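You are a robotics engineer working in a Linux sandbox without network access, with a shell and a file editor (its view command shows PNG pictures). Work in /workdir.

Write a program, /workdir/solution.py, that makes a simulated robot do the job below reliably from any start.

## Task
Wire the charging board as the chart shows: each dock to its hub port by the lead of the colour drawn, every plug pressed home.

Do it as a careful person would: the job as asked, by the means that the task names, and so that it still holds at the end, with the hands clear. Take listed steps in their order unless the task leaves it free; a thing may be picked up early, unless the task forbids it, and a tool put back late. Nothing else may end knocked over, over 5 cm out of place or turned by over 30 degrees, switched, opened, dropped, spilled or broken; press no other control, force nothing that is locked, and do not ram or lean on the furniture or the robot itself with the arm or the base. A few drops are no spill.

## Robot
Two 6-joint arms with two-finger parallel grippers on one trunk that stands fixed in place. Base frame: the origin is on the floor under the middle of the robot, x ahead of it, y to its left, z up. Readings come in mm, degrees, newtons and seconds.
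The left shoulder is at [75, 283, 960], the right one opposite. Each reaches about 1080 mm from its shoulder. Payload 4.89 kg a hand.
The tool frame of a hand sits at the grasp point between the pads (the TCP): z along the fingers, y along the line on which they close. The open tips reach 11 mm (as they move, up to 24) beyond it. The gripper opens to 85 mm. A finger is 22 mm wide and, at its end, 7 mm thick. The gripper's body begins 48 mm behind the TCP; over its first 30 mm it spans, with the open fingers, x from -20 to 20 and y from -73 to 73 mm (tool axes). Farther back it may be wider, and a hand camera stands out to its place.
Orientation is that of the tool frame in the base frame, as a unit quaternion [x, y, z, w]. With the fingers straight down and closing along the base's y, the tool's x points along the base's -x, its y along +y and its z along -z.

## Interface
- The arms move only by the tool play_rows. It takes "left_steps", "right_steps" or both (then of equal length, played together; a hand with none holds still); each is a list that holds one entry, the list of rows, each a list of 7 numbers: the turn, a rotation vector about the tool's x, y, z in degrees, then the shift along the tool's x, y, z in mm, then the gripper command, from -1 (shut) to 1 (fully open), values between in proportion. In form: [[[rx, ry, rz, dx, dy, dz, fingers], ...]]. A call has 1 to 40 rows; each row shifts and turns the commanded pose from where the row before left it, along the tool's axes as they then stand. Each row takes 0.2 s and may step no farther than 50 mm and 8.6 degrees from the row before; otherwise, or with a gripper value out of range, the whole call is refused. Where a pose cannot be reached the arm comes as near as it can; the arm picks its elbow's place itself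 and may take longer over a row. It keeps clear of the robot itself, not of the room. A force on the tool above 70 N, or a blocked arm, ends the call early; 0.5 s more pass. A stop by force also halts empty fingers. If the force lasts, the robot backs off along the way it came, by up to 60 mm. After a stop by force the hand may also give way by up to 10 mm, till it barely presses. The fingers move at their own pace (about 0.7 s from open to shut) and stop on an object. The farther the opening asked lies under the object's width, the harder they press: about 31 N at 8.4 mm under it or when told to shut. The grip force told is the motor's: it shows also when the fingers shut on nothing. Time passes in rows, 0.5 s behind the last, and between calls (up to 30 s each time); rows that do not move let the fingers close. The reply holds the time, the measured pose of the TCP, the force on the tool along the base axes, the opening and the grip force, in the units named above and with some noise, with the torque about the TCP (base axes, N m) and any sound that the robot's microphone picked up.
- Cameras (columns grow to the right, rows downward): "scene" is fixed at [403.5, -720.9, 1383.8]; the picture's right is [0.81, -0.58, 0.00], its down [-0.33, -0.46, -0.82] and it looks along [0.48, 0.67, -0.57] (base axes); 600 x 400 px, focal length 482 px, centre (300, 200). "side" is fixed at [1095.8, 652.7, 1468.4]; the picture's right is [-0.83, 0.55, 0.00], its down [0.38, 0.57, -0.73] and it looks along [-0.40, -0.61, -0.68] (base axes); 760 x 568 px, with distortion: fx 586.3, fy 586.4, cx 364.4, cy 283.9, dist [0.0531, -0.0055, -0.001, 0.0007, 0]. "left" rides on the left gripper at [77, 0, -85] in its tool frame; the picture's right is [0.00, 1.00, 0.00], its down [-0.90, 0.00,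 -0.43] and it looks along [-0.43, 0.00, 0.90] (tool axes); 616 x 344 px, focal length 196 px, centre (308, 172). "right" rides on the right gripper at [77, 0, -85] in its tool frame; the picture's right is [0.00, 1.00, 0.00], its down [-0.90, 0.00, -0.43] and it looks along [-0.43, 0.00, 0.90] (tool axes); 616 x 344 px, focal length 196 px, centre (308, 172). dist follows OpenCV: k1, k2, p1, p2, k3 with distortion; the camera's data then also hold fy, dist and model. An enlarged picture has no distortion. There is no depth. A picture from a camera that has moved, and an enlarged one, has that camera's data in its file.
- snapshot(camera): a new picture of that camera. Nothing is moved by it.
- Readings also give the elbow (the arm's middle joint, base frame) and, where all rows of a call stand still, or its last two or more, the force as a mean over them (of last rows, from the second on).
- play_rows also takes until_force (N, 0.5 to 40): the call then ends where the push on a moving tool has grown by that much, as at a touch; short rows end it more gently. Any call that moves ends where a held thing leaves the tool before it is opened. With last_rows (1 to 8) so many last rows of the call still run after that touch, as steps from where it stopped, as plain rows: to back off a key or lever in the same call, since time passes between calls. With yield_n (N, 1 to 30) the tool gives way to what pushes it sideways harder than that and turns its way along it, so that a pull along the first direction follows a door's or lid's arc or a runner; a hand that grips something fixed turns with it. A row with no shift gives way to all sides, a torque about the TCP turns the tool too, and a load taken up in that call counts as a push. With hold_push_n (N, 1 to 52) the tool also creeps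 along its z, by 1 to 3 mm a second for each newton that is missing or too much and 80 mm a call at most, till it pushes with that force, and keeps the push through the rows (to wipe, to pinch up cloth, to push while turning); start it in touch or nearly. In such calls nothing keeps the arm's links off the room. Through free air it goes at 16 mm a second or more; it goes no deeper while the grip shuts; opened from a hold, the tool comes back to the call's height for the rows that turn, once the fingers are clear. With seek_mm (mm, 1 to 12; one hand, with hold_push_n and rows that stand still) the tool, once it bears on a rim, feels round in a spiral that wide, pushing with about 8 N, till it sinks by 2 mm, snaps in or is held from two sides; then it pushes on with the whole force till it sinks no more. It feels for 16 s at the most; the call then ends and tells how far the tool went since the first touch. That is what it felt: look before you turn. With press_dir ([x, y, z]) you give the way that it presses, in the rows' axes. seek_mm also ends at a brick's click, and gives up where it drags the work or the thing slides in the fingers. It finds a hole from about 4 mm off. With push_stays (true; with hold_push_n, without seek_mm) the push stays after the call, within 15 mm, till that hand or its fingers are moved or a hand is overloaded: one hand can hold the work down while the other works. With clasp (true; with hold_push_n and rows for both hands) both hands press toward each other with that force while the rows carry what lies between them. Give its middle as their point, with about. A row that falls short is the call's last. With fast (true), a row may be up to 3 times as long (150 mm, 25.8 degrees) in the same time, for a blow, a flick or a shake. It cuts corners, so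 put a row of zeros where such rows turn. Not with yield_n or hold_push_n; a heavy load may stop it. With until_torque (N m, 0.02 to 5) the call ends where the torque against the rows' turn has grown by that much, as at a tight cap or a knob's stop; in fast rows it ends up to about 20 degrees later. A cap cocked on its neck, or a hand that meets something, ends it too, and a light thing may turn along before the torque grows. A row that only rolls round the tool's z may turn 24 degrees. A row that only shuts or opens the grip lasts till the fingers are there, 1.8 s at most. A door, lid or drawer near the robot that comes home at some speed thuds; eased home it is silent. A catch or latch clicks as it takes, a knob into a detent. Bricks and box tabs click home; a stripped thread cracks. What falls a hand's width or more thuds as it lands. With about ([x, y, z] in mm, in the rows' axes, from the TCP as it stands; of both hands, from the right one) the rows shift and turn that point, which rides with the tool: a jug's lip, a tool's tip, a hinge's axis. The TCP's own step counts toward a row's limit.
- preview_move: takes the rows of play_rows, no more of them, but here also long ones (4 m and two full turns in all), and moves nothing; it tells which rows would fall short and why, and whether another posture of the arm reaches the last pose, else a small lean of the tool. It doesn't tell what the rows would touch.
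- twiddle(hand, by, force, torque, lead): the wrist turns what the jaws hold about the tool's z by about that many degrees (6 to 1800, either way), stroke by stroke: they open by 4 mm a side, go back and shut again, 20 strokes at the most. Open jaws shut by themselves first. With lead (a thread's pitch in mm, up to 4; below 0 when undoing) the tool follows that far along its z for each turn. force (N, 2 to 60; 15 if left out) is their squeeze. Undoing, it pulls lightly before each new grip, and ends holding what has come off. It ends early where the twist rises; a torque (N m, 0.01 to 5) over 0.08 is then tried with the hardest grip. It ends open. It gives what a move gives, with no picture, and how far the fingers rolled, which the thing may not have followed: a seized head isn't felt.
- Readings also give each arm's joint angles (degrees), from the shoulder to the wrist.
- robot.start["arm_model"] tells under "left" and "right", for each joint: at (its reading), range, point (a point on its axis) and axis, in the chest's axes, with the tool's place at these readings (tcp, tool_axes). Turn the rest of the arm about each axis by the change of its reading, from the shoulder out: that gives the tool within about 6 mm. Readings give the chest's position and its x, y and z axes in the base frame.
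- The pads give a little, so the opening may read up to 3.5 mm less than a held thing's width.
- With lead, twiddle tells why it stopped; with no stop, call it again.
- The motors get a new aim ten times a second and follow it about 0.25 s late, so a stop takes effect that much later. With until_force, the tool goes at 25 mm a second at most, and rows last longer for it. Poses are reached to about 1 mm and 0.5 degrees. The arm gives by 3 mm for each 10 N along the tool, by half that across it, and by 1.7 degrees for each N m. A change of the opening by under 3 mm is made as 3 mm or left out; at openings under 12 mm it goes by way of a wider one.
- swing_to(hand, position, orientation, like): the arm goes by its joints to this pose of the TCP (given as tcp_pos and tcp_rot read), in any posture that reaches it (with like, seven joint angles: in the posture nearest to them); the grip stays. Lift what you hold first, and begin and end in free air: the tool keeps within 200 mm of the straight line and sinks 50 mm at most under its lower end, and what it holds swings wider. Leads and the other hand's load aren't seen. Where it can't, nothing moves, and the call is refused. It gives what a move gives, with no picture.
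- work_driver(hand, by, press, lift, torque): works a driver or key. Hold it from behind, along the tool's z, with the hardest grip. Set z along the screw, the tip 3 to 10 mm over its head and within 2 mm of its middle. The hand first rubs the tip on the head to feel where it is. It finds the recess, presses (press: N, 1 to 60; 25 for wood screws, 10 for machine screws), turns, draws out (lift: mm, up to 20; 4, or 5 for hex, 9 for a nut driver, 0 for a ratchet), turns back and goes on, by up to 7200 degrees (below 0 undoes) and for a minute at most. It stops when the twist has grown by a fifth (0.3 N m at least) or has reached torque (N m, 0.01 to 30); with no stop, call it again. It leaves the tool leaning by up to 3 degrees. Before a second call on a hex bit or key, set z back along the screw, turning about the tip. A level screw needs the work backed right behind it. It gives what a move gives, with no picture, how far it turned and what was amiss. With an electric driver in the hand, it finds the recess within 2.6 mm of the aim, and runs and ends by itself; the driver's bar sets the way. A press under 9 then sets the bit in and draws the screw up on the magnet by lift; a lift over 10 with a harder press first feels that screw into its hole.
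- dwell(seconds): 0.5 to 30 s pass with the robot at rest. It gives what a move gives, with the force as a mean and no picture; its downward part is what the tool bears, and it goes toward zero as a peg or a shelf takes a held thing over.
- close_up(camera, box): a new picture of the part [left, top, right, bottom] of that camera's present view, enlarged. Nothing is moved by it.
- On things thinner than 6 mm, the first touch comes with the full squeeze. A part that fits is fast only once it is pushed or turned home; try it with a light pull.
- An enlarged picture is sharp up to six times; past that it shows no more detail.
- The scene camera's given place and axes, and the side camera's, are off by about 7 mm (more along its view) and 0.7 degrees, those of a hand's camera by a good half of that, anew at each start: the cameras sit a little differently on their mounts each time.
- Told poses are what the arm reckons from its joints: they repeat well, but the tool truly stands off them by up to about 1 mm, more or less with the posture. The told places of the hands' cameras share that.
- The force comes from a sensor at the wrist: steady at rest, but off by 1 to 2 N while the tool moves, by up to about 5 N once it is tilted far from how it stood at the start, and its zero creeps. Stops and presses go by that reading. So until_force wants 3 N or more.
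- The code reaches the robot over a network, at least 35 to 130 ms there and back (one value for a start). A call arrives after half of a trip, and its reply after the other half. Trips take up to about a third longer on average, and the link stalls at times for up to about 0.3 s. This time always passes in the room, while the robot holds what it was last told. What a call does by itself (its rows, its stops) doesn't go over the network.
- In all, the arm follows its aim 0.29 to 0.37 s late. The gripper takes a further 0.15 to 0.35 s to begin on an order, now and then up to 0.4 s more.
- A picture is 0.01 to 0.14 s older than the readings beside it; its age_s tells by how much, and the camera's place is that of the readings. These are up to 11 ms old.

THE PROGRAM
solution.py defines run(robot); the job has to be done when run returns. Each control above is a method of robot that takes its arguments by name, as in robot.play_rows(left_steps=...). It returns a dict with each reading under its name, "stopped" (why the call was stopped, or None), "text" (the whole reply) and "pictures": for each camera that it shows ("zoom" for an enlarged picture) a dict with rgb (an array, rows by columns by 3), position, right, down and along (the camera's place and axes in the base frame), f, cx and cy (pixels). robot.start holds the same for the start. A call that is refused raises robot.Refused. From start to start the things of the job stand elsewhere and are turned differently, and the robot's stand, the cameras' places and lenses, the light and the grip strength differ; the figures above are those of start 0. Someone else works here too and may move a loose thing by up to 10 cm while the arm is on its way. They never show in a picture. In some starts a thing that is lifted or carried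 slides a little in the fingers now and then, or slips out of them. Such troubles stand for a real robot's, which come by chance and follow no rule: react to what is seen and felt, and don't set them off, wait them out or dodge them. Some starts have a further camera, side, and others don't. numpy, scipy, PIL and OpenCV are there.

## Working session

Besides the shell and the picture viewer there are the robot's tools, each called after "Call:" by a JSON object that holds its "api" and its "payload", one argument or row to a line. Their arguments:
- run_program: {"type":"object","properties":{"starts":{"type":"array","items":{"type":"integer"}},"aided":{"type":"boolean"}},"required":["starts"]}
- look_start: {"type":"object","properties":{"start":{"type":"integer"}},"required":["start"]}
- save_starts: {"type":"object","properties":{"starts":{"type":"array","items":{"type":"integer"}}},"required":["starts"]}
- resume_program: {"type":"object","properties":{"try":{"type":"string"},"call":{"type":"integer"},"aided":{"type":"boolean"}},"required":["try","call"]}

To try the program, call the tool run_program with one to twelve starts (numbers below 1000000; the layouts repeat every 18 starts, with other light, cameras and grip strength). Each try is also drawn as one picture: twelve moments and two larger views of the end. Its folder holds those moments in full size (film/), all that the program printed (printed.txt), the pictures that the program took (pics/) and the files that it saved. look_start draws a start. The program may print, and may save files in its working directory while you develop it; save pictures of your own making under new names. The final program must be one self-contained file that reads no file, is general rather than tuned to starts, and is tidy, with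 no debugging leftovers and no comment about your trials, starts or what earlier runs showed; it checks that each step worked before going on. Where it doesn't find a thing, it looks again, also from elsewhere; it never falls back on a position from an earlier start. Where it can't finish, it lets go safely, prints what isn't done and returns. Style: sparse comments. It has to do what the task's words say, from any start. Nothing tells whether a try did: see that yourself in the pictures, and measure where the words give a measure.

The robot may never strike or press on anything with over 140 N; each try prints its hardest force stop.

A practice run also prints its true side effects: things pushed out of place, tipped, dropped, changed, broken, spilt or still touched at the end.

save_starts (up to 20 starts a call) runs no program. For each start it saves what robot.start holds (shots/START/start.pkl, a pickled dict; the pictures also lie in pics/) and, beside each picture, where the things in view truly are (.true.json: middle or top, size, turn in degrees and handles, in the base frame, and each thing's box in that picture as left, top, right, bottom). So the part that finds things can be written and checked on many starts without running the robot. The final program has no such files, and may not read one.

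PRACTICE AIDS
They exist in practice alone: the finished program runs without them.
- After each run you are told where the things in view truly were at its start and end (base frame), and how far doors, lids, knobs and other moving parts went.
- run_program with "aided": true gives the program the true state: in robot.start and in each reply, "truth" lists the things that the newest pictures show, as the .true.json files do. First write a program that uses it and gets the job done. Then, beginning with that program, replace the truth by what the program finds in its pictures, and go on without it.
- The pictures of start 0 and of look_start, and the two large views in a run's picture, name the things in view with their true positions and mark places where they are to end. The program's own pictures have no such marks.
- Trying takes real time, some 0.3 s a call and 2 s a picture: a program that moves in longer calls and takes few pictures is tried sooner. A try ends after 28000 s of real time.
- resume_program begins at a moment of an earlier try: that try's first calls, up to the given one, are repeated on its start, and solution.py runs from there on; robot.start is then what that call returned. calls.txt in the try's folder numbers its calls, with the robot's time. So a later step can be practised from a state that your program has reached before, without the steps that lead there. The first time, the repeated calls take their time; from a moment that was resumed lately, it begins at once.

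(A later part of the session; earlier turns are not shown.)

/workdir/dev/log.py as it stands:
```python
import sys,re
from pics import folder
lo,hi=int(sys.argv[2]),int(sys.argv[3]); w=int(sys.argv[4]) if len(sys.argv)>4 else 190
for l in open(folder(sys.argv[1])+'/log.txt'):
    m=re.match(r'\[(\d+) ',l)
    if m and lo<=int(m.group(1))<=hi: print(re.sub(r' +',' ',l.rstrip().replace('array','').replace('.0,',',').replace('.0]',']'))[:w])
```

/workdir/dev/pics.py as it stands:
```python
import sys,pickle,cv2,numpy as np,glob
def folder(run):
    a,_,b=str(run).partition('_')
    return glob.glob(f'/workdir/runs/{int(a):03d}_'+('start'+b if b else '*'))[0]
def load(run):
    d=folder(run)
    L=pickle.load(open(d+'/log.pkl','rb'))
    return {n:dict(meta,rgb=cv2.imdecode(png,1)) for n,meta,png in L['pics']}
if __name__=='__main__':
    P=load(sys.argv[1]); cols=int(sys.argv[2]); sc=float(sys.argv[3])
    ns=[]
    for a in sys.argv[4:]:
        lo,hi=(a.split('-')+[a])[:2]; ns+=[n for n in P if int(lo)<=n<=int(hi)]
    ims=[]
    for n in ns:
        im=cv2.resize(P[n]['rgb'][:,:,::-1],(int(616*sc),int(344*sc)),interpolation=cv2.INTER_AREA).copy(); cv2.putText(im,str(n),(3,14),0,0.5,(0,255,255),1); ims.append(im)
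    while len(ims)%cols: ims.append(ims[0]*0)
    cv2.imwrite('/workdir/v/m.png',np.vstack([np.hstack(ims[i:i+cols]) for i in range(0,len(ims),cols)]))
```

```bash
cd /workdir && python dev/log.py 25_33 39 70 170; echo ...; python dev/log.py 25_33 228 316 170 | grep -v "socket\|fit 1.*\(green\|orange\|blue\|purple\)\|proud \(green\|orange\|blue\|purple\)"; python dev/pics.py 25_33 4 0.5 47-60 246-314
```

```text
[39 92s] find_plugs [(13, ([693.86, -1.17, 988.78]), 5, ([-1. , 0.03]), 0.82, 1.0)] []
[41 94s] fit 1 purple 13 moved [ 0.04 -0.12 2.84 1.42 0.28 -0.21] score 0.83 cov 1.00
[44 97s] fit 1 purple 13 moved [ 0. 0.35 0.14 0.01 0.01 -0.05] score 0.76 cov 0.99
[44 97s] right open 15.2 29.8 grip [ 3.27 -0.35 17.84] slant 34.5 front 9.5 fit True
[44 97s] == plug_in right purple
[47 120s] socket [ 101. -160. 0.] off [0.44 0.22 0. ] score 0.91
[48 120s] socket [ 101. -160. 0.] off [-0.07 -0.09 0. ] score 0.92
[48 120s] fit 2 purple 13 moved [ 0. 0. 0. -0. 0. -0.] score 0.00 cov 0.99 [ 765.85 -170.45 816.62] tilt 0.4 []
[48 120s] right open 14.8 30.2 grip [ 3.27 -0.35 17.84] slant 34.5 front 9.5 fit False
[48 120s] fit 1 purple 13 moved [ 0.44 -0.67 0.26 0.01 -0.19 0.04] score 0.79 cov 1.00
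[48 120s] right open 14.8 30.2 grip [ 3.74 0.31 18.06] slant 34.7 front 9.0 fit True
[51 124s] push 11 True nudge [0.03 0.23 0. ] tool [ 757.7 -169.7 818.8] err [ 0.75 -0.85 0. ] F [-0.9, -0.2, 0.7] tip [ 0.28 0.37 -1.14]
[52 126s] ~ heard: snap
[52 126s] push 22 True nudge 0 tool [ 758. -170. 811.1] err [ 1.05 -1.15 0. ] F [-0.6, 0.3, 0.1] tip [ 0.36 0. -8.89]
[54 129s] == plug_in left purple
[57 135s] socket [ 0. -42. 0.] off [ 0.44 -0.15 0. ] score 0.96
[58 135s] socket [ 0. -42. 0.] off [ 0.57 -0.58 0. ] score 0.93
[58 135s] fit 2 purple 17 moved [ 1.72 0.27 1.22 0. -0.17 0.03] score 0.89 cov 0.99 [660.18 -51.94 816.55] tilt 0.2 []
[58 135s] left open 16.7 29.7 grip [-3.58 0.62 25.09] slant 35.3 front 7.5 fit True
[61 139s] push 11 True nudge [-0.15 0.39 0. ] tool [645.3 -52.6 818.7] err [-1.54 -0.61 0. ] F [1, 0.5, -1.4] tip [-0.13 -0.35 -4.34]
[62 141s] ~ heard: snap
[62 141s] push 22 True nudge 0 tool [646. -52.2 813.3] err [-0.84 -0.21 0. ] F [1.6, 0.2, -0.4] tip [ 0.99 -0.17 -9.55]
[64 144s] == pick_up red
[69 155s] find_plugs [(13, ([ 594.97, -174.5 , 744.47]), -154, ([-0.01, -0.05]), 0.85, 1.0), (17, ([ 557.02, -192.79, 746.06]), -154, ([-0.01, 0.27]), 0.78, 1.0)] []
[69 155s] pick dock cost 9.0 slant 35 open 18.9 width 13 roll 0.00 tool [-63.93 -54.71 0. ]
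...
[230 556s] right open 11.2 29.7 grip [ 3.02 -0.22 18.69] slant 34.8 front 8.9 fit True
[230 556s] == plug_in right green
[234 582s] fit 2 green 11 moved [ 0.15 -0.48 0.66 -0. -0.38 0.04] score 0.64 cov 1.00 [766.26 70.01 819.55] tilt 0.6 []
[234 582s] right open 11.2 30.1 grip [ 3.64 0.26 18.44] slant 35.1 front 8.8 fit True
[237 586s] push 11 True nudge [-0.28 -0.19 0. ] tool [757.1 70.1 818.2] err [ 1.96 -0.38 0. ] F [0.3, 1.1, 0.2] tip [-0.53 0.04 -4.99]
[238 589s] ~ heard: snap
[238 589s] push 22 True nudge 0 tool [757.7 70.2 813.9] err [ 2.56 -0.28 0. ] F [-0.2, 0.3, 1.7] tip [ 0.24 0.22 -9.26]
[240 592s] ~ heard: pop
[240 592s] == plug_in left green
[244 598s] fit 2 green 17 moved [ 1.67 0.1 1.19 -0. -0.43 -0.02] score 0.85 cov 1.00 [662.98 72.66 815.65] tilt 0.8 []
[244 598s] left open 16.7 29.5 grip [-3.16 0.59 26.1 ] slant 35.7 front 6.6 fit True
[247 602s] push 11 True nudge [ 0.11 -0.35 0. ] tool [645.8 73.5 819.2] err [ 1.55 -2.09 0. ] F [1.1, 0, -2.3] tip [ 0.52 -0.1 -4.79]
[248 605s] ~ heard: snap
[248 605s] push 22 True nudge 0 tool [646.1 73.7 814.1] err [ 1.85 -1.89 0. ] F [0.5, 0.5, -0.5] tip [ 0.93 -0.18 -9.85]
[250 607s] == inspect
[252 611s] fit 1 red 13 moved [0. 0. 0. 0. 0. 0.] score 0.25 cov 0.00
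[252 611s] proud red [101. 160. 0.] inf
[254 613s] fit 1 red 17 moved [-1.38 -3.34 -0.76 -0.2 -3.72 12.19] score 0.87 cov 1.00
[254 613s] proud red [ 0. 42. 0.] 1.67
[258 619s] inspected [('red', 'started', 'loose'), ('orange', 'home', 'home'), ('green', 'home', 'home'), ('blue', 'home', 'home'), ('purple', 'home', 'home')]
[258 619s] == press_again red
[260 623s] fit 1 red 17 moved [-1.86 -3.32 0.22 0.34 0.88 11.78] score 0.95 cov 1.00
[260 623s] proud red [ 0. 42. 0.] 2.11
[263 626s] fit 1 red 17 moved [ 0.14 -0.39 -0.04 -0.01 0.11 0.16] score 0.95 cov 1.00
[263 626s] left open 17.3 29.4 grip [ 4.65 0.39 18.45] slant 34.9 front 8.2 fit True
[264 628s] push 22 True nudge 0 tool [656.1 31.5 813.1] err [ 0.82 -1. 0. ] F [2.1, 0.1, -0.8] tip [ 0.13 -0.51 -9.29]
[265 630s] push 28 True nudge 0 tool [656.2 31.4 810.6] err [ 0.92 -1.1 0. ] F [1.2, -0.3, -0.3] tip [ 0.33 -0.47 -11.77]
[266 633s] push 34 True nudge 0 tool [656.4 31.5 810.2] err [ 1.12 -1. 0. ] F [-0.4, 1.8, 1.8] tip [ 0.53 -0.51 -12.17]
[267 633s] fit 1 red 17 moved [ 0.23 0.29 -0. -0.07 -0.02 -0.75] score 0.74 cov 1.00
[267 633s] proud red [ 0. 42. 0.] -0.23
[269 636s] == unplug red
[271 638s] fit 1 red 17 moved [-0.25 0.5 0.02 -0.06 0.11 -0.23] score 0.95 cov 1.00
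[271 638s] proud red [ 0. 42. 0.] 0.25
[274 641s] fit 1 red 17 moved [ 0.38 -0.12 0.19 -0.01 -0.11 0.14] score 0.94 cov 1.00
[274 641s] left open 16.7 29.5 grip [ 4.25 0.12 18.23] slant 35.0 front 8.6 fit True
[275 643s] ~ heard: pop
[276 643s] fit 1 red 17 moved [-0.02 -0.23 -0.17 -0.01 0.12 0.09] score 0.97 cov 1.00
[276 643s] left open 16.7 30.1 grip [ 4.1 0.36 18.3 ] slant 34.9 front 8.6 fit True
[276 643s] == take_hanging left red
[281 661s] find_plugs [(13, ([670.14, -27.85, 989.36]), -29, ([-0.98, -0.01]), 0.96, 0.79)] []
[283 664s] fit 1 red 13 moved [-0. -0.1 -0.25 1.36 0.14 -0.36] score 0.93 cov 0.98
[286 667s] fit 1 red 13 moved [-0.01 -0.01 -0.22 0. -0.15 0.1 ] score 0.89 cov 0.98
[286 667s] right open 12.7 29.7 grip [ 3.87 0.01 18.96] slant 34.9 front 8.2 fit True
[286 667s] == plug_in right red
[290 695s] fit 2 red 13 moved [-0.38 -0.32 1.21 -0.01 0.75 0.14] score 0.80 cov 1.00 [766.89 149.24 817.22] tilt 0.9 []
[290 695s] right open 12.7 30.2 grip [ 4.65 0.34 17.96] slant 34.2 front 8.6 fit True
[293 699s] push 11 True nudge [0.2 0.12 0. ] tool [758.9 150.2 818.3] err [ 1.97 -1.06 0. ] F [-1.9, 0.7, 0.1] tip [-0.39 0.53 -2.22]
[294 701s] ~ heard: snap
[294 701s] push 22 True nudge 0 tool [759.1 149.9 813.5] err [ 2.17 -1.36 0. ] F [-0.8, 0.1, 0.5] tip [-0.19 0.16 -7.02]
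[296 704s] == plug_in left red
[300 710s] fit 2 red 17 moved [ 0.27 -0.37 -0.34 -0. 1.72 -0.09] score 0.76 cov 1.00 [663.84 32.41 818.23] tilt 1.4 []
[300 710s] left open 16.7 29.7 grip [ 3.98 0.72 18.72] slant 33.2 front 8.3 fit True
[303 714s] push 11 True nudge [-0.21 0.11 0. ] tool [657.1 31.5 817.4] err [ 1.6 -0.4 0. ] F [1.2, 0, -1.9] tip [ 0.85 -0.08 -5.12]
[304 717s] ~ heard: snap
[304 717s] push 22 True nudge 0 tool [656.7 31.7 813.1] err [ 1.2 -0.2 0. ] F [2.1, -0.1, -0.2] tip [ 0.69 0.18 -9.38]
[306 720s] == inspect
[308 724s] fit 1 red 13 moved [-0.34 2.08 -0.06 -0.22 -0.3 -6.9 ] score 0.45 cov 0.98
[308 724s] proud red [101. 160. 0.] 0.42
[310 726s] fit 1 red 17 moved [ 0.03 0.41 -0.16 -0.35 -0.76 -0.05] score 0.90 cov 1.00
[310 726s] proud red [ 0. 42. 0.] -0.03
[314 732s] inspected [('red', 'home', 'home'), ('orange', 'home', 'home'), ('green', 'home', 'home'), ('blue', 'home', 'home'), ('purple', 'home', 'home')]
[316 735s] END pics 105 cpu 35
```

View /workdir/v/m.png

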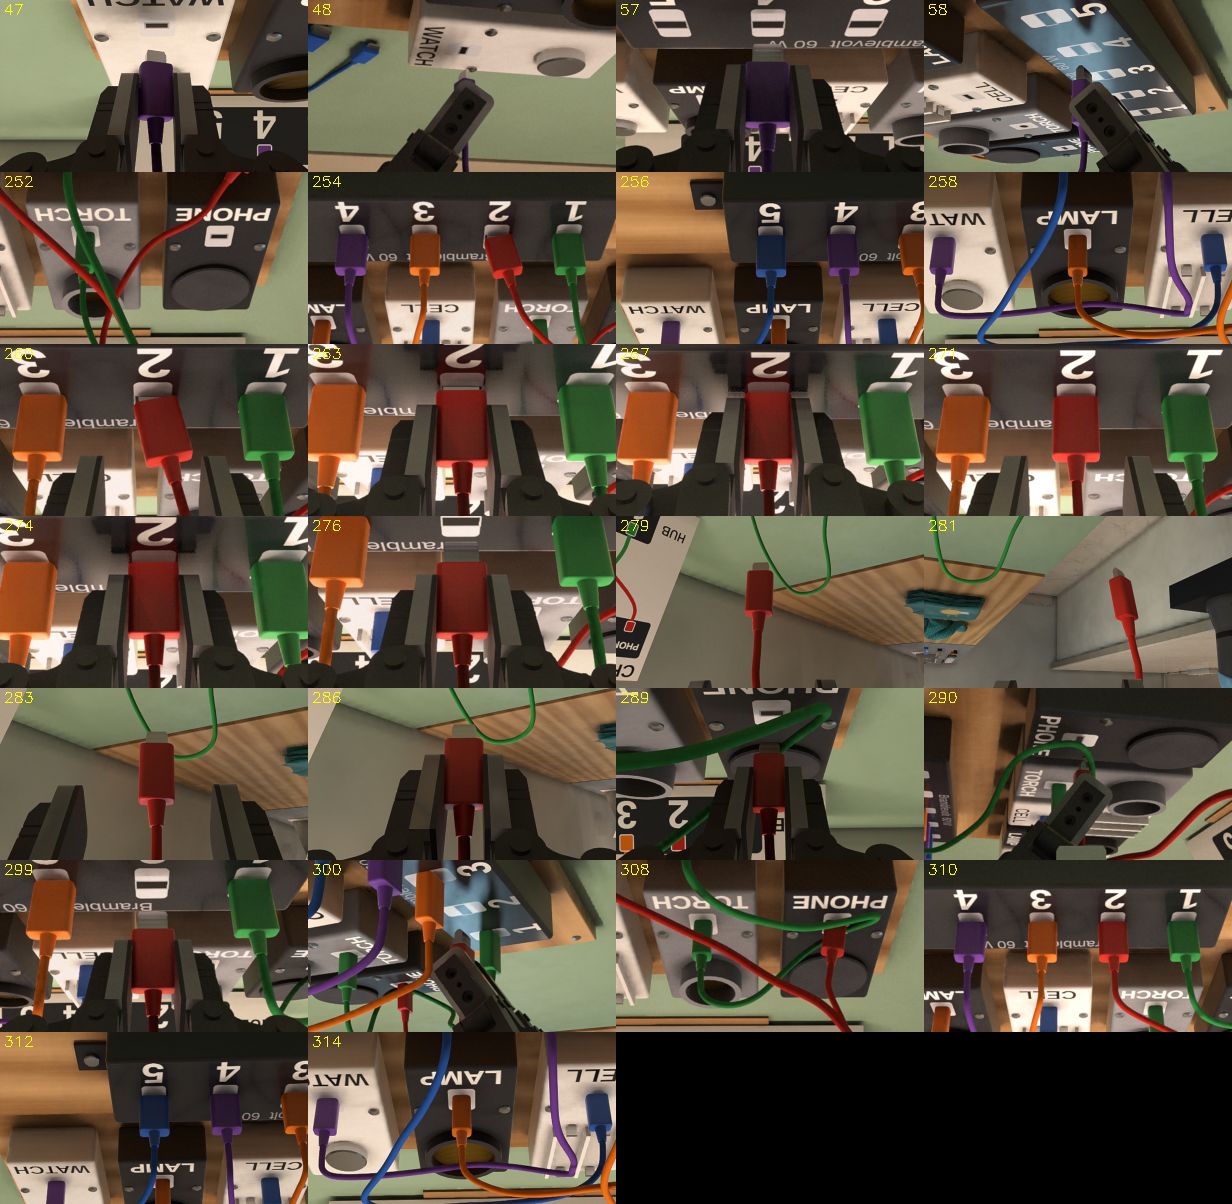

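```bash
cd /workdir && wc -l dev/p*.py && cat dev/p1_base.py
```

```text
  514 dev/p1_base.py
  272 dev/p2_cell.py
  679 dev/p3_job.py
  136 dev/p9_debug.py
   18 dev/pics.py
 1619 total
"""Wire the charging board as its chart shows.

One hand picks a plug off the table and lets the lead hang, the other takes the
hanging plug, and each hand presses its plug home. Millimetres and degrees.
Board frame: origin in the middle hub port, x toward the docks, z up.
Plug frame: origin in the middle of the body, x toward the tip, y across the width.
"""
import itertools
from collections import namedtuple
from functools import cached_property, lru_cache

import cv2
import numpy as np
from numpy.linalg import inv, norm
from scipy.optimize import least_squares
from scipy.spatial.transform import Rotation

X, Y, Z = np.eye(3)

Kind = namedtuple("Kind", "length width thick metal")
HUB_PLUG = Kind(24, 17, 9, 9)
FLAT_PLUG = Kind(22, 13, 8, 7)
ROUND_PLUG = Kind(24, 11, 10, 9)
CORD = Kind(0, 4.7, 4.7, 0)
RELIEF = 9
TIP = 24  # how far the nearly shut fingers reach past the tool frame

# hue, hue tolerance, least saturation
COLOURS = {"red": (2, 12, 0.5), "orange": (23, 8, 0.66), "green": (119, 37, 0.43),
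           "blue": (220, 16, 0.45), "purple": (289, 43, 0.31)}

PORTS = np.array([[0, 84 - 42 * i, 0] for i in range(5)], float)
DOCKS = np.array([[101, 160 - 80 * i, 0] for i in range(5)], float)
TABLE = -44.4
# table, board, hub, its lugs, docks, their fittings, chart ledge, chart:
# x from, x to, half width, top, slope of the near face
BLOCKS = np.array([[-900, 900, 2000, TABLE, 0], [-43, 205, 210, -32, 0], [-33, 26, 110, 0, 0],
                   [-11, 11, 129, -25, 0], [72, 189, 192, 0, 0], [128, 189, 192, 15, 0],
                   [290, 500, 124, -25, 0], [301, 500, 212, 225, 0.57]], float)

JOINT_RANGE = np.array([[-168, 168], [-93, 110], [8, 160], [-60, 265], [16, 164], [-172, 172]])


class Setback(Exception):
    """A step did not work out; the job goes on from what is then seen and felt."""


class NoWay(Setback):
    """No free path was found; nothing has moved."""


# ---------------------------------------------------------------- geometry

def unit(v):
    return np.asarray(v, float) / norm(v)


def pose(rot=None, at=(0, 0, 0)):
    out = np.eye(4)
    if rot is not None:
        out[:3, :3] = rot
    out[:3, 3] = at
    return out


def shift(by):
    return pose(at=by)


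def turn(axis, degrees):
    return pose(Rotation.from_rotvec(np.radians(degrees) * np.asarray(axis)).as_matrix())


def frame(x, y, at=(0, 0, 0)):
    x = unit(x)
    y = unit(y - x * np.dot(x, y))
    return pose(np.column_stack([x, y, np.cross(x, y)]), at)


def place(frame_, points):
    return np.asarray(points, float) @ frame_[:3, :3].T + frame_[:3, 3]


def rotvec(a, b):
    return np.degrees(Rotation.from_matrix(a[:3, :3].T @ b[:3, :3]).as_rotvec())


def twist(six):
    return pose(Rotation.from_rotvec(np.radians(six[3:])).as_matrix(), six[:3])


def leaning(yaw, lean, roll=0):
    """Fingers down, then leaning away from the robot, then turned about the vertical."""
    return turn(Z, yaw) @ turn(X, roll) @ turn(Y, 180 - lean)


def angles(tool):
    yaw, roll, pitch = Rotation.from_matrix((tool @ turn(Y, -180))[:3, :3]).as_euler("ZXY", degrees=True)
    return np.array([yaw, -pitch, roll])


def track(stations, counts, ease=1):
    """Poses through the stations, with yaw and lean changing evenly so that the wrist never winds up."""
    points = [[*station[:3, 3], *angles(station)] for station in stations]
    legs = [np.linspace(a, b, count + 1)[1:] for a, b, count in zip(points, points[1:], counts)]
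    rows = np.vstack([*points[:1] * (ease - 1), *legs, *points[-1:] * (ease - 1)])
    rows = [rows[i:i + ease].mean(0) for i in range(len(rows) - ease + 1)]
    return [shift(row[:3]) @ leaning(*row[3:]) for row in rows]


def rows_needed(a, b, step):
    yaw, lean, roll = np.abs(angles(a) - angles(b))
    return int(max(norm(a[:3, 3] - b[:3, 3]) / step, (np.hypot(yaw, lean) + roll) / 8)) + 1


# ---------------------------------------------------------------- pictures

class View:
    def __init__(self, picture, fix=np.eye(4), gains=1):
        self.rgb = picture["rgb"] * np.float32(gains) / np.float32(255)
        self.told = frame(picture["right"], np.asarray(picture["down"]), picture["position"])
        self.pose = self.told @ fix
        self.f = picture["f"]
        self.centre = np.array([picture["cx"], picture["cy"]]) - 0.5
        self.size = np.array(self.rgb.shape[1::-1])

    @property
    def eye(self):
        return self.pose[:3, 3]

    def project(self, points):
        local = (np.asarray(points) - self.eye) @ self.pose[:3, :3]
        return self.centre + self.f * local[..., :2] / np.maximum(local[..., 2:], 1)

    def sees(self, points, margin=0):
        pixels = self.project(points)
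        return np.all((pixels > margin) & (pixels < self.size - margin), axis=-1)

    def ray(self, pixels):
        flat = (np.asarray(pixels, float) - self.centre) / self.f
        return flat @ self.pose[:3, :2].T + self.pose[:3, 2]

    def on_level(self, pixels, z):
        ray = self.ray(pixels)
        return self.eye + ray * (z - self.eye[2]) / np.minimum(ray[..., 2:], -0.05)

    def scale(self, point):
        """Pixels per millimetre at the point."""
        return self.f / max((point - self.eye) @ self.pose[:3, 2], 1)

    @cached_property
    def masks(self):
        h, s, v = cv2.split(cv2.cvtColor(cv2.GaussianBlur(self.rgb, (0, 0), 0.7), cv2.COLOR_RGB2HSV))
        return {colour: ((np.abs((h - hue + 180) % 360 - 180) < tolerance) & (s > least) & (s * v > 0.035)
                         ).astype(np.float32) for colour, (hue, tolerance, least) in COLOURS.items()}

    @cached_property
    def clutter(self):
        return sum(self.masks.values())

    def flat(self, image, plane, half, grain):
        """The image as it lies in the x-y plane of a frame; rows run along x."""
        return sample(image, self.project(place(plane, grid(half, grain))))


def grid(half, grain):
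    xs, ys = (np.arange(-round(h / grain), round(h / grain) + 1) * grain for h in half)
    return np.stack(np.meshgrid(xs, ys, [0.0], indexing="ij"), -1)[:, :, 0]


def sample(image, pixels):
    return cv2.remap(image, pixels.astype(np.float32), None, cv2.INTER_LINEAR)


def box_distance(points, half):
    return (np.abs(points[..., :2]) - half).max(-1)


def port_face(points):
    return np.minimum(box_distance(points, (2.8, 6.3)), -box_distance(points, (11.6, 7.1)))


def match(image, pattern):
    """Normalised correlation; a faint chequer keeps blank areas from matching."""
    chequer = np.indices(image.shape).sum(0) % 2
    return cv2.matchTemplate(image + np.float32(0.02) * chequer.astype(np.float32), pattern, cv2.TM_CCOEFF_NORMED)


def socket_pattern(kind, grain):
    if kind == HUB_PLUG:
        bright = port_face(grid((14, 10), grain))
    elif kind == FLAT_PLUG:
        bright = box_distance(grid((6, 6.5), grain), (1.9, 4.8))
    else:
        bright = norm(grid((6, 6), grain), axis=-1) - 3.2
    return cv2.GaussianBlur(np.clip(bright / grain + 0.5, 0, 1).astype(np.float32), (0, 0), 0.5 / grain)


def find_socket(view, board, at, kind, reach, grain=0.25):
    """Where the socket near `at` (board frame) appears, and how well it matches."""
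    pattern = socket_pattern(kind, grain)
    half = (np.array(pattern.shape) - 1) / 2 * grain + reach
    image = view.flat(view.rgb.mean(2), board @ shift(at), half, grain)
    score = match(image, pattern)
    i, j = np.unravel_index(score.argmax(), score.shape)
    if not (0 < i < len(score) - 1 and 0 < j < len(score) - 1):
        return at, 0.0
    peak = [k + (a - c) / (2 * (a + c - 2 * b) - 1e-9)
            for k, (a, b, c) in ((i, score[i - 1:i + 2, j]), (j, score[i, j - 1:j + 2]))]
    return at + np.append((np.array(peak) - (len(score) - 1) / 2) * grain, 0), score[i, j]


def anchor(view, board, end, reach):
    """Correct the camera's place by where the socket appears; False if that doesn't show."""
    spot, score = find_socket(view, board, end.socket, end.kind, reach, 0.15)
    if score > 0.8:
        view.pose = shift(board[:3, :3] @ (end.socket - spot)) @ view.pose
    return score > 0.8


def find_hub(view, centre, reach=230):
    """The board's rough pose from the row of hub ports, or None."""
    grain = 1.5
    points = grid((16, 100), grain)
    pattern = sum(np.clip(port_face(points - port) / grain + 0.5, 0, 1) for port in PORTS)
    pattern = cv2.GaussianBlur(pattern.astype(np.float32), (0, 0), 1)
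    grey = view.rgb.min(2)
    best, board = 0.6, None
    for dz, yaw in itertools.product(range(-48, 49, 12), range(-21, 22, 3)):
        plane = shift(centre + dz * Z) @ turn(Z, yaw)
        score = match(view.flat(grey, plane, (16 + reach, 100 + reach), grain), pattern)
        if score.max() > best:
            best = score.max()
            peak = np.array(np.unravel_index(score.argmax(), score.shape)) - (np.array(score.shape) - 1) / 2
            board = plane @ shift(np.append(peak * grain, 0))
    return board


def white_balance(view, board):
    """Colour gains that make the faces of the hub ports white."""
    faces = np.vstack([view.flat(view.rgb, board @ shift(port), (12, 7), 1).reshape(-1, 3) for port in PORTS])
    white = np.median(faces[faces.mean(1) >= np.percentile(faces.mean(1), 75)], axis=0)
    return np.clip(white.mean() / white * [1.015, 1, 0.98], 0.88, 1.12)


def sight_sockets(view, board, reach):
    """(socket index, kind, pixel) of each socket that shows clearly."""
    found = []
    for index, at in enumerate(np.vstack([PORTS, DOCKS])):
        if view.sees(place(board, at), 12):
            kinds = [HUB_PLUG] if index < len(PORTS) else [FLAT_PLUG, ROUND_PLUG]
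            (spot, score), kind = max(((find_socket(view, board, at, k, reach), k) for k in kinds),
                                      key=lambda option: option[0][1])
            if score > 0.88:
                found.append((index, kind, view.project(place(board, spot))))
    return found


def adjust(sightings, board):
    """Board pose and camera mounting error that best explain (view, sockets) pairs."""
    sockets = np.vstack([PORTS, DOCKS])

    def unpack(x):
        return board @ shift(x[:3]) @ turn(Z, x[3]), twist(x[4:])

    def errors(x):
        trial, fix = unpack(x)
        out = [x[4:] / [60, 60, 60, 6, 6, 6]]
        for view, found in sightings:
            view.pose = view.told @ fix
            for index, _, pixel in found:
                point = place(trial, sockets[index])
                out.append((view.project(point) - pixel) / view.scale(point))
        return np.concatenate(out)

    result = least_squares(errors, np.zeros(10), loss="soft_l1", f_scale=0.3)
    return *unpack(result.x), np.median(np.abs(errors(result.x)[6:]))


def read_chart(view, board):
    """{colour: (port index, dock index)} as drawn, or None if it can't be read."""
    grain = 1.0
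    plane = board @ shift([380, 0, 90]) @ turn(Y, -60)
    rgb = view.flat(view.rgb, plane, (200, 300), grain)
    light, spread = rgb.min(2), rgb.max(2) - rgb.min(2)
    middle = light[80:-80, 150:-150]
    paper = (light > 0.7 * np.percentile(middle, 70)) & (spread < 0.3 * rgb.max(2))
    _, labels, stats, _ = cv2.connectedComponentsWithStats(paper.astype(np.uint8))
    sheet = np.zeros(paper.shape, np.uint8)
    corners = cv2.findNonZero((labels == 1 + stats[1:, 4].argmax()).astype(np.uint8))
    cv2.fillConvexPoly(sheet, cv2.convexHull(corners), 1)
    ends = {}
    for colour in COLOURS:
        drawn = (view.flat(view.masks[colour], plane, (200, 300), grain) > 0.5) & (sheet > 0)
        icons = cv2.morphologyEx(drawn.astype(np.uint8), cv2.MORPH_OPEN, np.ones((7, 7), np.uint8))
        count, _, stats, centres = cv2.connectedComponentsWithStats(icons)
        if count < 3:
            return None
        pair = centres[1 + np.argsort(-stats[1:, 4])[:2]]
        ends[colour] = pair[np.argsort(pair[:, 1])]
    spots = np.array(list(ends.values()))
    gaps = np.diff(np.sort(spots[:, :, 0], axis=0), axis=0)
    if np.ptp(spots[:, :, 1], axis=0).max() > 30 or (gaps.max(0) > 1.4 * gaps.min(0)).any():
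        return None
    ranks = np.argsort(np.argsort(-spots[:, :, 0], axis=0), axis=0)
    return {colour: (int(port), int(dock)) for colour, (port, dock) in zip(ends, ranks)}


# ---------------------------------------------------------------- plugs in pictures

@lru_cache(None)
def plug_parts(kind):
    """Corner points of the convex parts: body, strain relief, start of the cord."""
    radius = 2.5
    around = np.radians(np.arange(0, 360, 22.5) + 11.25)
    ring = np.column_stack([0 * around, np.cos(around), np.sin(around)])
    core = np.sign(ring) * [0, kind.width / 2 - radius, kind.thick / 2 - radius]
    body = [core + (radius - bevel) * ring + sign * (kind.length / 2 - 0.5 + bevel) * X
            for sign in (-1, 1) for bevel in (0, 0.5)]

    def cone(*rings):
        return np.vstack([r * ring - (kind.length / 2 + back) * X for back, r in rings])

    return np.vstack(body), cone((0, 3.35), (RELIEF, 2.35)), cone((RELIEF - 1, 2.35), (RELIEF + 4, 2.35))


def outline(view, plug, kind):
    """Points along the plug's coloured silhouette, with their outward normals in the picture."""
    hulls = []
    for part in plug_parts(kind):
        points = place(plug, part)
        pixels = view.project(points)
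        order = cv2.convexHull(pixels.astype(np.float32), returnPoints=False)[:, 0]
        edges = np.roll(pixels[order], -1, 0) - pixels[order]
        lengths = norm(edges, axis=1) + 1e-9
        hulls.append((points[order], pixels[order], edges[:, ::-1] * [1, -1] / lengths[:, None], lengths))
    scale = view.scale(plug[:3, 3])
    all_points, all_normals = [], []
    for index, (points, _, normals, lengths) in enumerate(hulls[:2]):
        ends = np.cumsum(lengths)
        along = np.linspace(0, ends[-1], (90, 30)[index], endpoint=False)
        edge = np.searchsorted(ends, along, side="right")
        share = (1 - (ends[edge] - along) / lengths[edge])[:, None]
        spots = points[edge] * (1 - share) + np.roll(points, -1, 0)[edge] * share
        keep = view.sees(spots, 2)
        for _, corners, sides, _ in hulls[:index] + hulls[index + 1:]:
            keep &= (view.project(spots) @ sides.T - (corners * sides).sum(1)).max(1) > 0.8 * scale
        all_points.append(spots[keep])
        all_normals.append(normals[edge][keep])
    return np.vstack(all_points), np.vstack(all_normals)


def edge_offsets(view, colour, points, normals, reach, scale):
    """How far outward of each outline point the colour ends, in millimetres."""
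    steps = np.linspace(-reach, reach, 21)
    pixels = view.project(points)[:, None] + normals[:, None] * (steps * scale)[:, None]
    return (2 * sample(view.masks[colour], pixels).mean(1) - 1) * reach


FREE = (30, 30, 30, 40, 40, 40)
COARSE = (4, 4, 4, 3, 3, 2, 2, 1.5, 1.5, 1, 1, 1)
FINE = (2, 1.5, 1, 1, 0.8, 0.8)
WIDE = (7, 7, 5, *COARSE, 0.8, 0.8)
SMALL_STEPS = [twist(0.1 * row) for row in np.eye(6)]


def clear_of_fingers(points, eye, tool, width):
    """Which points have no finger in front of them nor, mirroring their colour, right behind them."""
    sights = (eye - points) / norm(eye - points, axis=1)[:, None]
    x, y, z = place(inv(tool), points + sights * np.arange(-4, 30, 1.0)[:, None, None]).T
    out = np.abs(y) - width / 2
    return ~((np.abs(x) < 11.7) & (z < TIP + 0.5) & (out > -1.2) & (out < np.minimum(7.5 + TIP - z, 13))).any(1)


def fit_plug(views, colour, kind, guess, play=FREE, reaches=COARSE, tool=None, pivot=0):
    """The pose near `guess` that fits the silhouettes, and the share of outline that it explains.

    `play` tells how far it may shift and turn about a point `pivot` ahead of its middle.
    """
    ahead, back = shift(pivot * X), shift(-pivot * X)
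    plug, score = guess, 0.0
    play = np.append(play, 0.4)  # the last unknown is how far the colour bleeds
    for reach in reaches:
        moved = np.concatenate([(inv(guess @ ahead) @ plug @ ahead)[:3, 3], rotvec(guess, plug), [0]])
        rows, errors, shares = [np.diag(1 / play)], [-moved / play], []
        for view in views:
            points, normals = outline(view, plug, kind)
            scale = view.scale(plug[:3, 3])
            if len(points):
                inside = (view.project(points) - normals * scale)[None]
                keep = (sample(view.clutter, inside) - sample(view.masks[colour], inside))[0] < 0.5
                if tool is not None:
                    fingers = tool @ shift((inv(tool) @ plug)[1, 3] * Y)
                    keep &= clear_of_fingers(points, view.eye, fingers, kind.width)
                points, normals = points[keep], normals[keep]
            if len(points) < 8:
                return guess, 0.0
            local = place(inv(plug @ ahead), points)
            offsets = edge_offsets(view, colour, points, normals, reach, scale)
            start = view.project(points)
            slopes = [((view.project(place(plug @ ahead @ step, local)) - start) * normals).sum(1) / (0.1 * scale)
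                      for step in SMALL_STEPS]
            weights = (0.8 / reach) / np.hypot(1, 3 * offsets / reach) * (np.abs(offsets) < 0.97 * reach)
            rows.append(np.column_stack([*slopes, np.ones(len(points))]) * weights[:, None])
            errors.append(offsets * weights)
            misfit = np.abs(offsets - np.clip(np.median(offsets), -0.3, 0.3))
            shares.append(np.clip(1.25 - misfit / 0.5, 0, 1).sum() / max(len(points), 80 if tool is None else 15))
        step = np.linalg.lstsq(np.vstack(rows), np.concatenate(errors), rcond=None)[0]
        plug = plug @ ahead @ twist(step[:6]) @ back
        score = np.mean(shares) if tool is None else min(shares)
    return plug, score


def refit(views, colour, kind, guess, play, tool=None, pivot=0):
    """Fit near the guess, or farther off where that explains clearly more."""
    near = fit_plug(views, colour, kind, guess, play, WIDE, tool, pivot)
    if near[1] > 0.7:
        return near
    far = fit_plug(views, colour, kind, guess, 4 * np.array(play), WIDE, tool, pivot)
    return far if far[1] > near[1] + 0.15 else near


def coverage(view, colour, kind, plug):
    """The share of the plug's body that shows its colour, not counting what other leads hide."""
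    pixels = view.project(place(plug, grid((kind.length / 2 - 1, kind.width / 2 - 1.5), 1)))
    own = sample(view.masks[colour], pixels)
    hidden = sample(view.clutter, pixels) - own
    return own.mean() / max(1 - hidden.mean(), 0.5)


def facing(views, colour, kind, plug):
    """Toward 1 where the colour goes on behind the body, toward -1 where it goes on in front."""
    ahead = np.outer(kind.length / 2 + np.arange(2, 7), X)
    return np.mean([sign * sample(view.masks[colour], view.project(place(plug, -sign * ahead))[None]).mean()
                    for view in views for sign in (1, -1)]) * 2


Blob = namedtuple("Blob", "pixel heading girth")


def thick_blobs(view, colour, scale):
    """Patches of the colour too thick to be cord; `scale` is one number or one for each pixel."""
    depth = (cv2.distanceTransform(view.masks[colour].astype(np.uint8), cv2.DIST_L2, 5) - 0.3) / scale
    count, labels = cv2.connectedComponents((depth > 3.0).astype(np.uint8))
    blobs = []
    for label in range(1, count):
        rows, columns = np.nonzero(labels == label)
        girth = depth[rows, columns].max()
        if len(rows) > 5 and 3.6 < girth < 16:
            pixels = np.column_stack([columns, rows])
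            middle = pixels.mean(0)
            blobs.append(Blob(middle, np.linalg.svd(pixels - middle, full_matrices=False)[2][0], girth))
    return sorted(blobs, key=lambda blob: -blob.girth)


def lying_over(view, colour, scale):
    """The colours that cut this one's lead into pieces."""
    count, labels, stats, _ = cv2.connectedComponentsWithStats(view.masks[colour].astype(np.uint8))
    disc = cv2.getStructuringElement(cv2.MORPH_ELLIPSE, (2 * int(10 * scale) + 1,) * 2)
    reached = sum(cv2.dilate((labels == label).astype(np.uint8), disc)
                  for label in range(1, count) if stats[label, 4] > 12 * scale ** 2)
    return {other for other in COLOURS if other != colour and (view.masks[other] * (reached > 1)).sum() > 6 * scale ** 2}


def free_stretches(view, colour, centre):
    """Level frames along the cord, where it has room for a finger on either side."""
    stretches = []
    for yaw in range(0, 180, 12):
        plane = shift(centre) @ turn(Z, yaw)
        own, every = (view.flat(mask, plane, (140, 140), 1) for mask in (view.masks[colour], view.clutter))
        lone = cv2.boxFilter(every, -1, (41, 29), normalize=False) < 29 * (CORD.width + 1.5)
        straight = cv2.blur(own, (1, 23)) > 0.95
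        stretches += [plane @ shift([i - 140, j - 140, 0]) for i, j in np.argwhere(lone & straight)[::15]]
    return stretches


def meet(sights):
    """The point nearest to the rays through (view, pixel) pairs, and by how much they miss it."""
    rays = [(view.eye, unit(view.ray(pixel))) for view, pixel in sights]
    across = [np.eye(3) - np.outer(ray, ray) for _, ray in rays]
    point = np.linalg.solve(sum(across), sum(a @ eye for a, (eye, _) in zip(across, rays)))
    return point, max(norm(a @ (point - eye)) for a, (eye, _) in zip(across, rays))


def parallax(a, b, point):
    return np.degrees(np.arccos(np.clip(unit(a - point) @ unit(b - point), -1, 1)))


Seen = namedtuple("Seen", "kind pose score")


def find_plugs(views, colour, kinds, near, within):
    """Plugs of the colour that two views show near a point, the best fit first."""
    found = []
    blobs = [thick_blobs(view, colour, view.scale(near))[:4] for view in views]
    for pair in itertools.product(*blobs):
        point, miss = meet([(view, blob.pixel) for view, blob in zip(views, pair)])
        if miss > 4 or norm(point - near) > within:
            continue
        planes = [unit(np.cross(view.ray(blob.pixel), view.pose[:3, :2] @ blob.heading))
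                  for view, blob in zip(views, pair)]
        sight = unit(sum(unit(view.eye - point) for view in views))
        axis = np.linalg.svd(np.vstack(planes + [0.15 * sight]))[2][2]
        face = Z if abs(axis[2]) < 0.7 else sight
        fits = []
        for kind, sign, roll in itertools.product(kinds, (1, -1), (0, 60, 120)):
            guess = frame(sign * axis, np.cross(face, sign * axis), point) @ turn(X, roll)
            fits.append(Seen(kind, *fit_plug(views, colour, kind, guess)))
        best = max(fits, key=lambda seen: seen.score + 0.1 * seen.pose[2, 2] ** 2
                   + 0.15 * facing(views, colour, seen.kind, seen.pose))
        best = Seen(best.kind, *fit_plug(views, colour, best.kind, best.pose, reaches=FINE))
        if best.score > 0.55 and facing(views, colour, best.kind, best.pose) > 0:
            found.append(best)
    return sorted(found, key=lambda seen: -seen.score)
```

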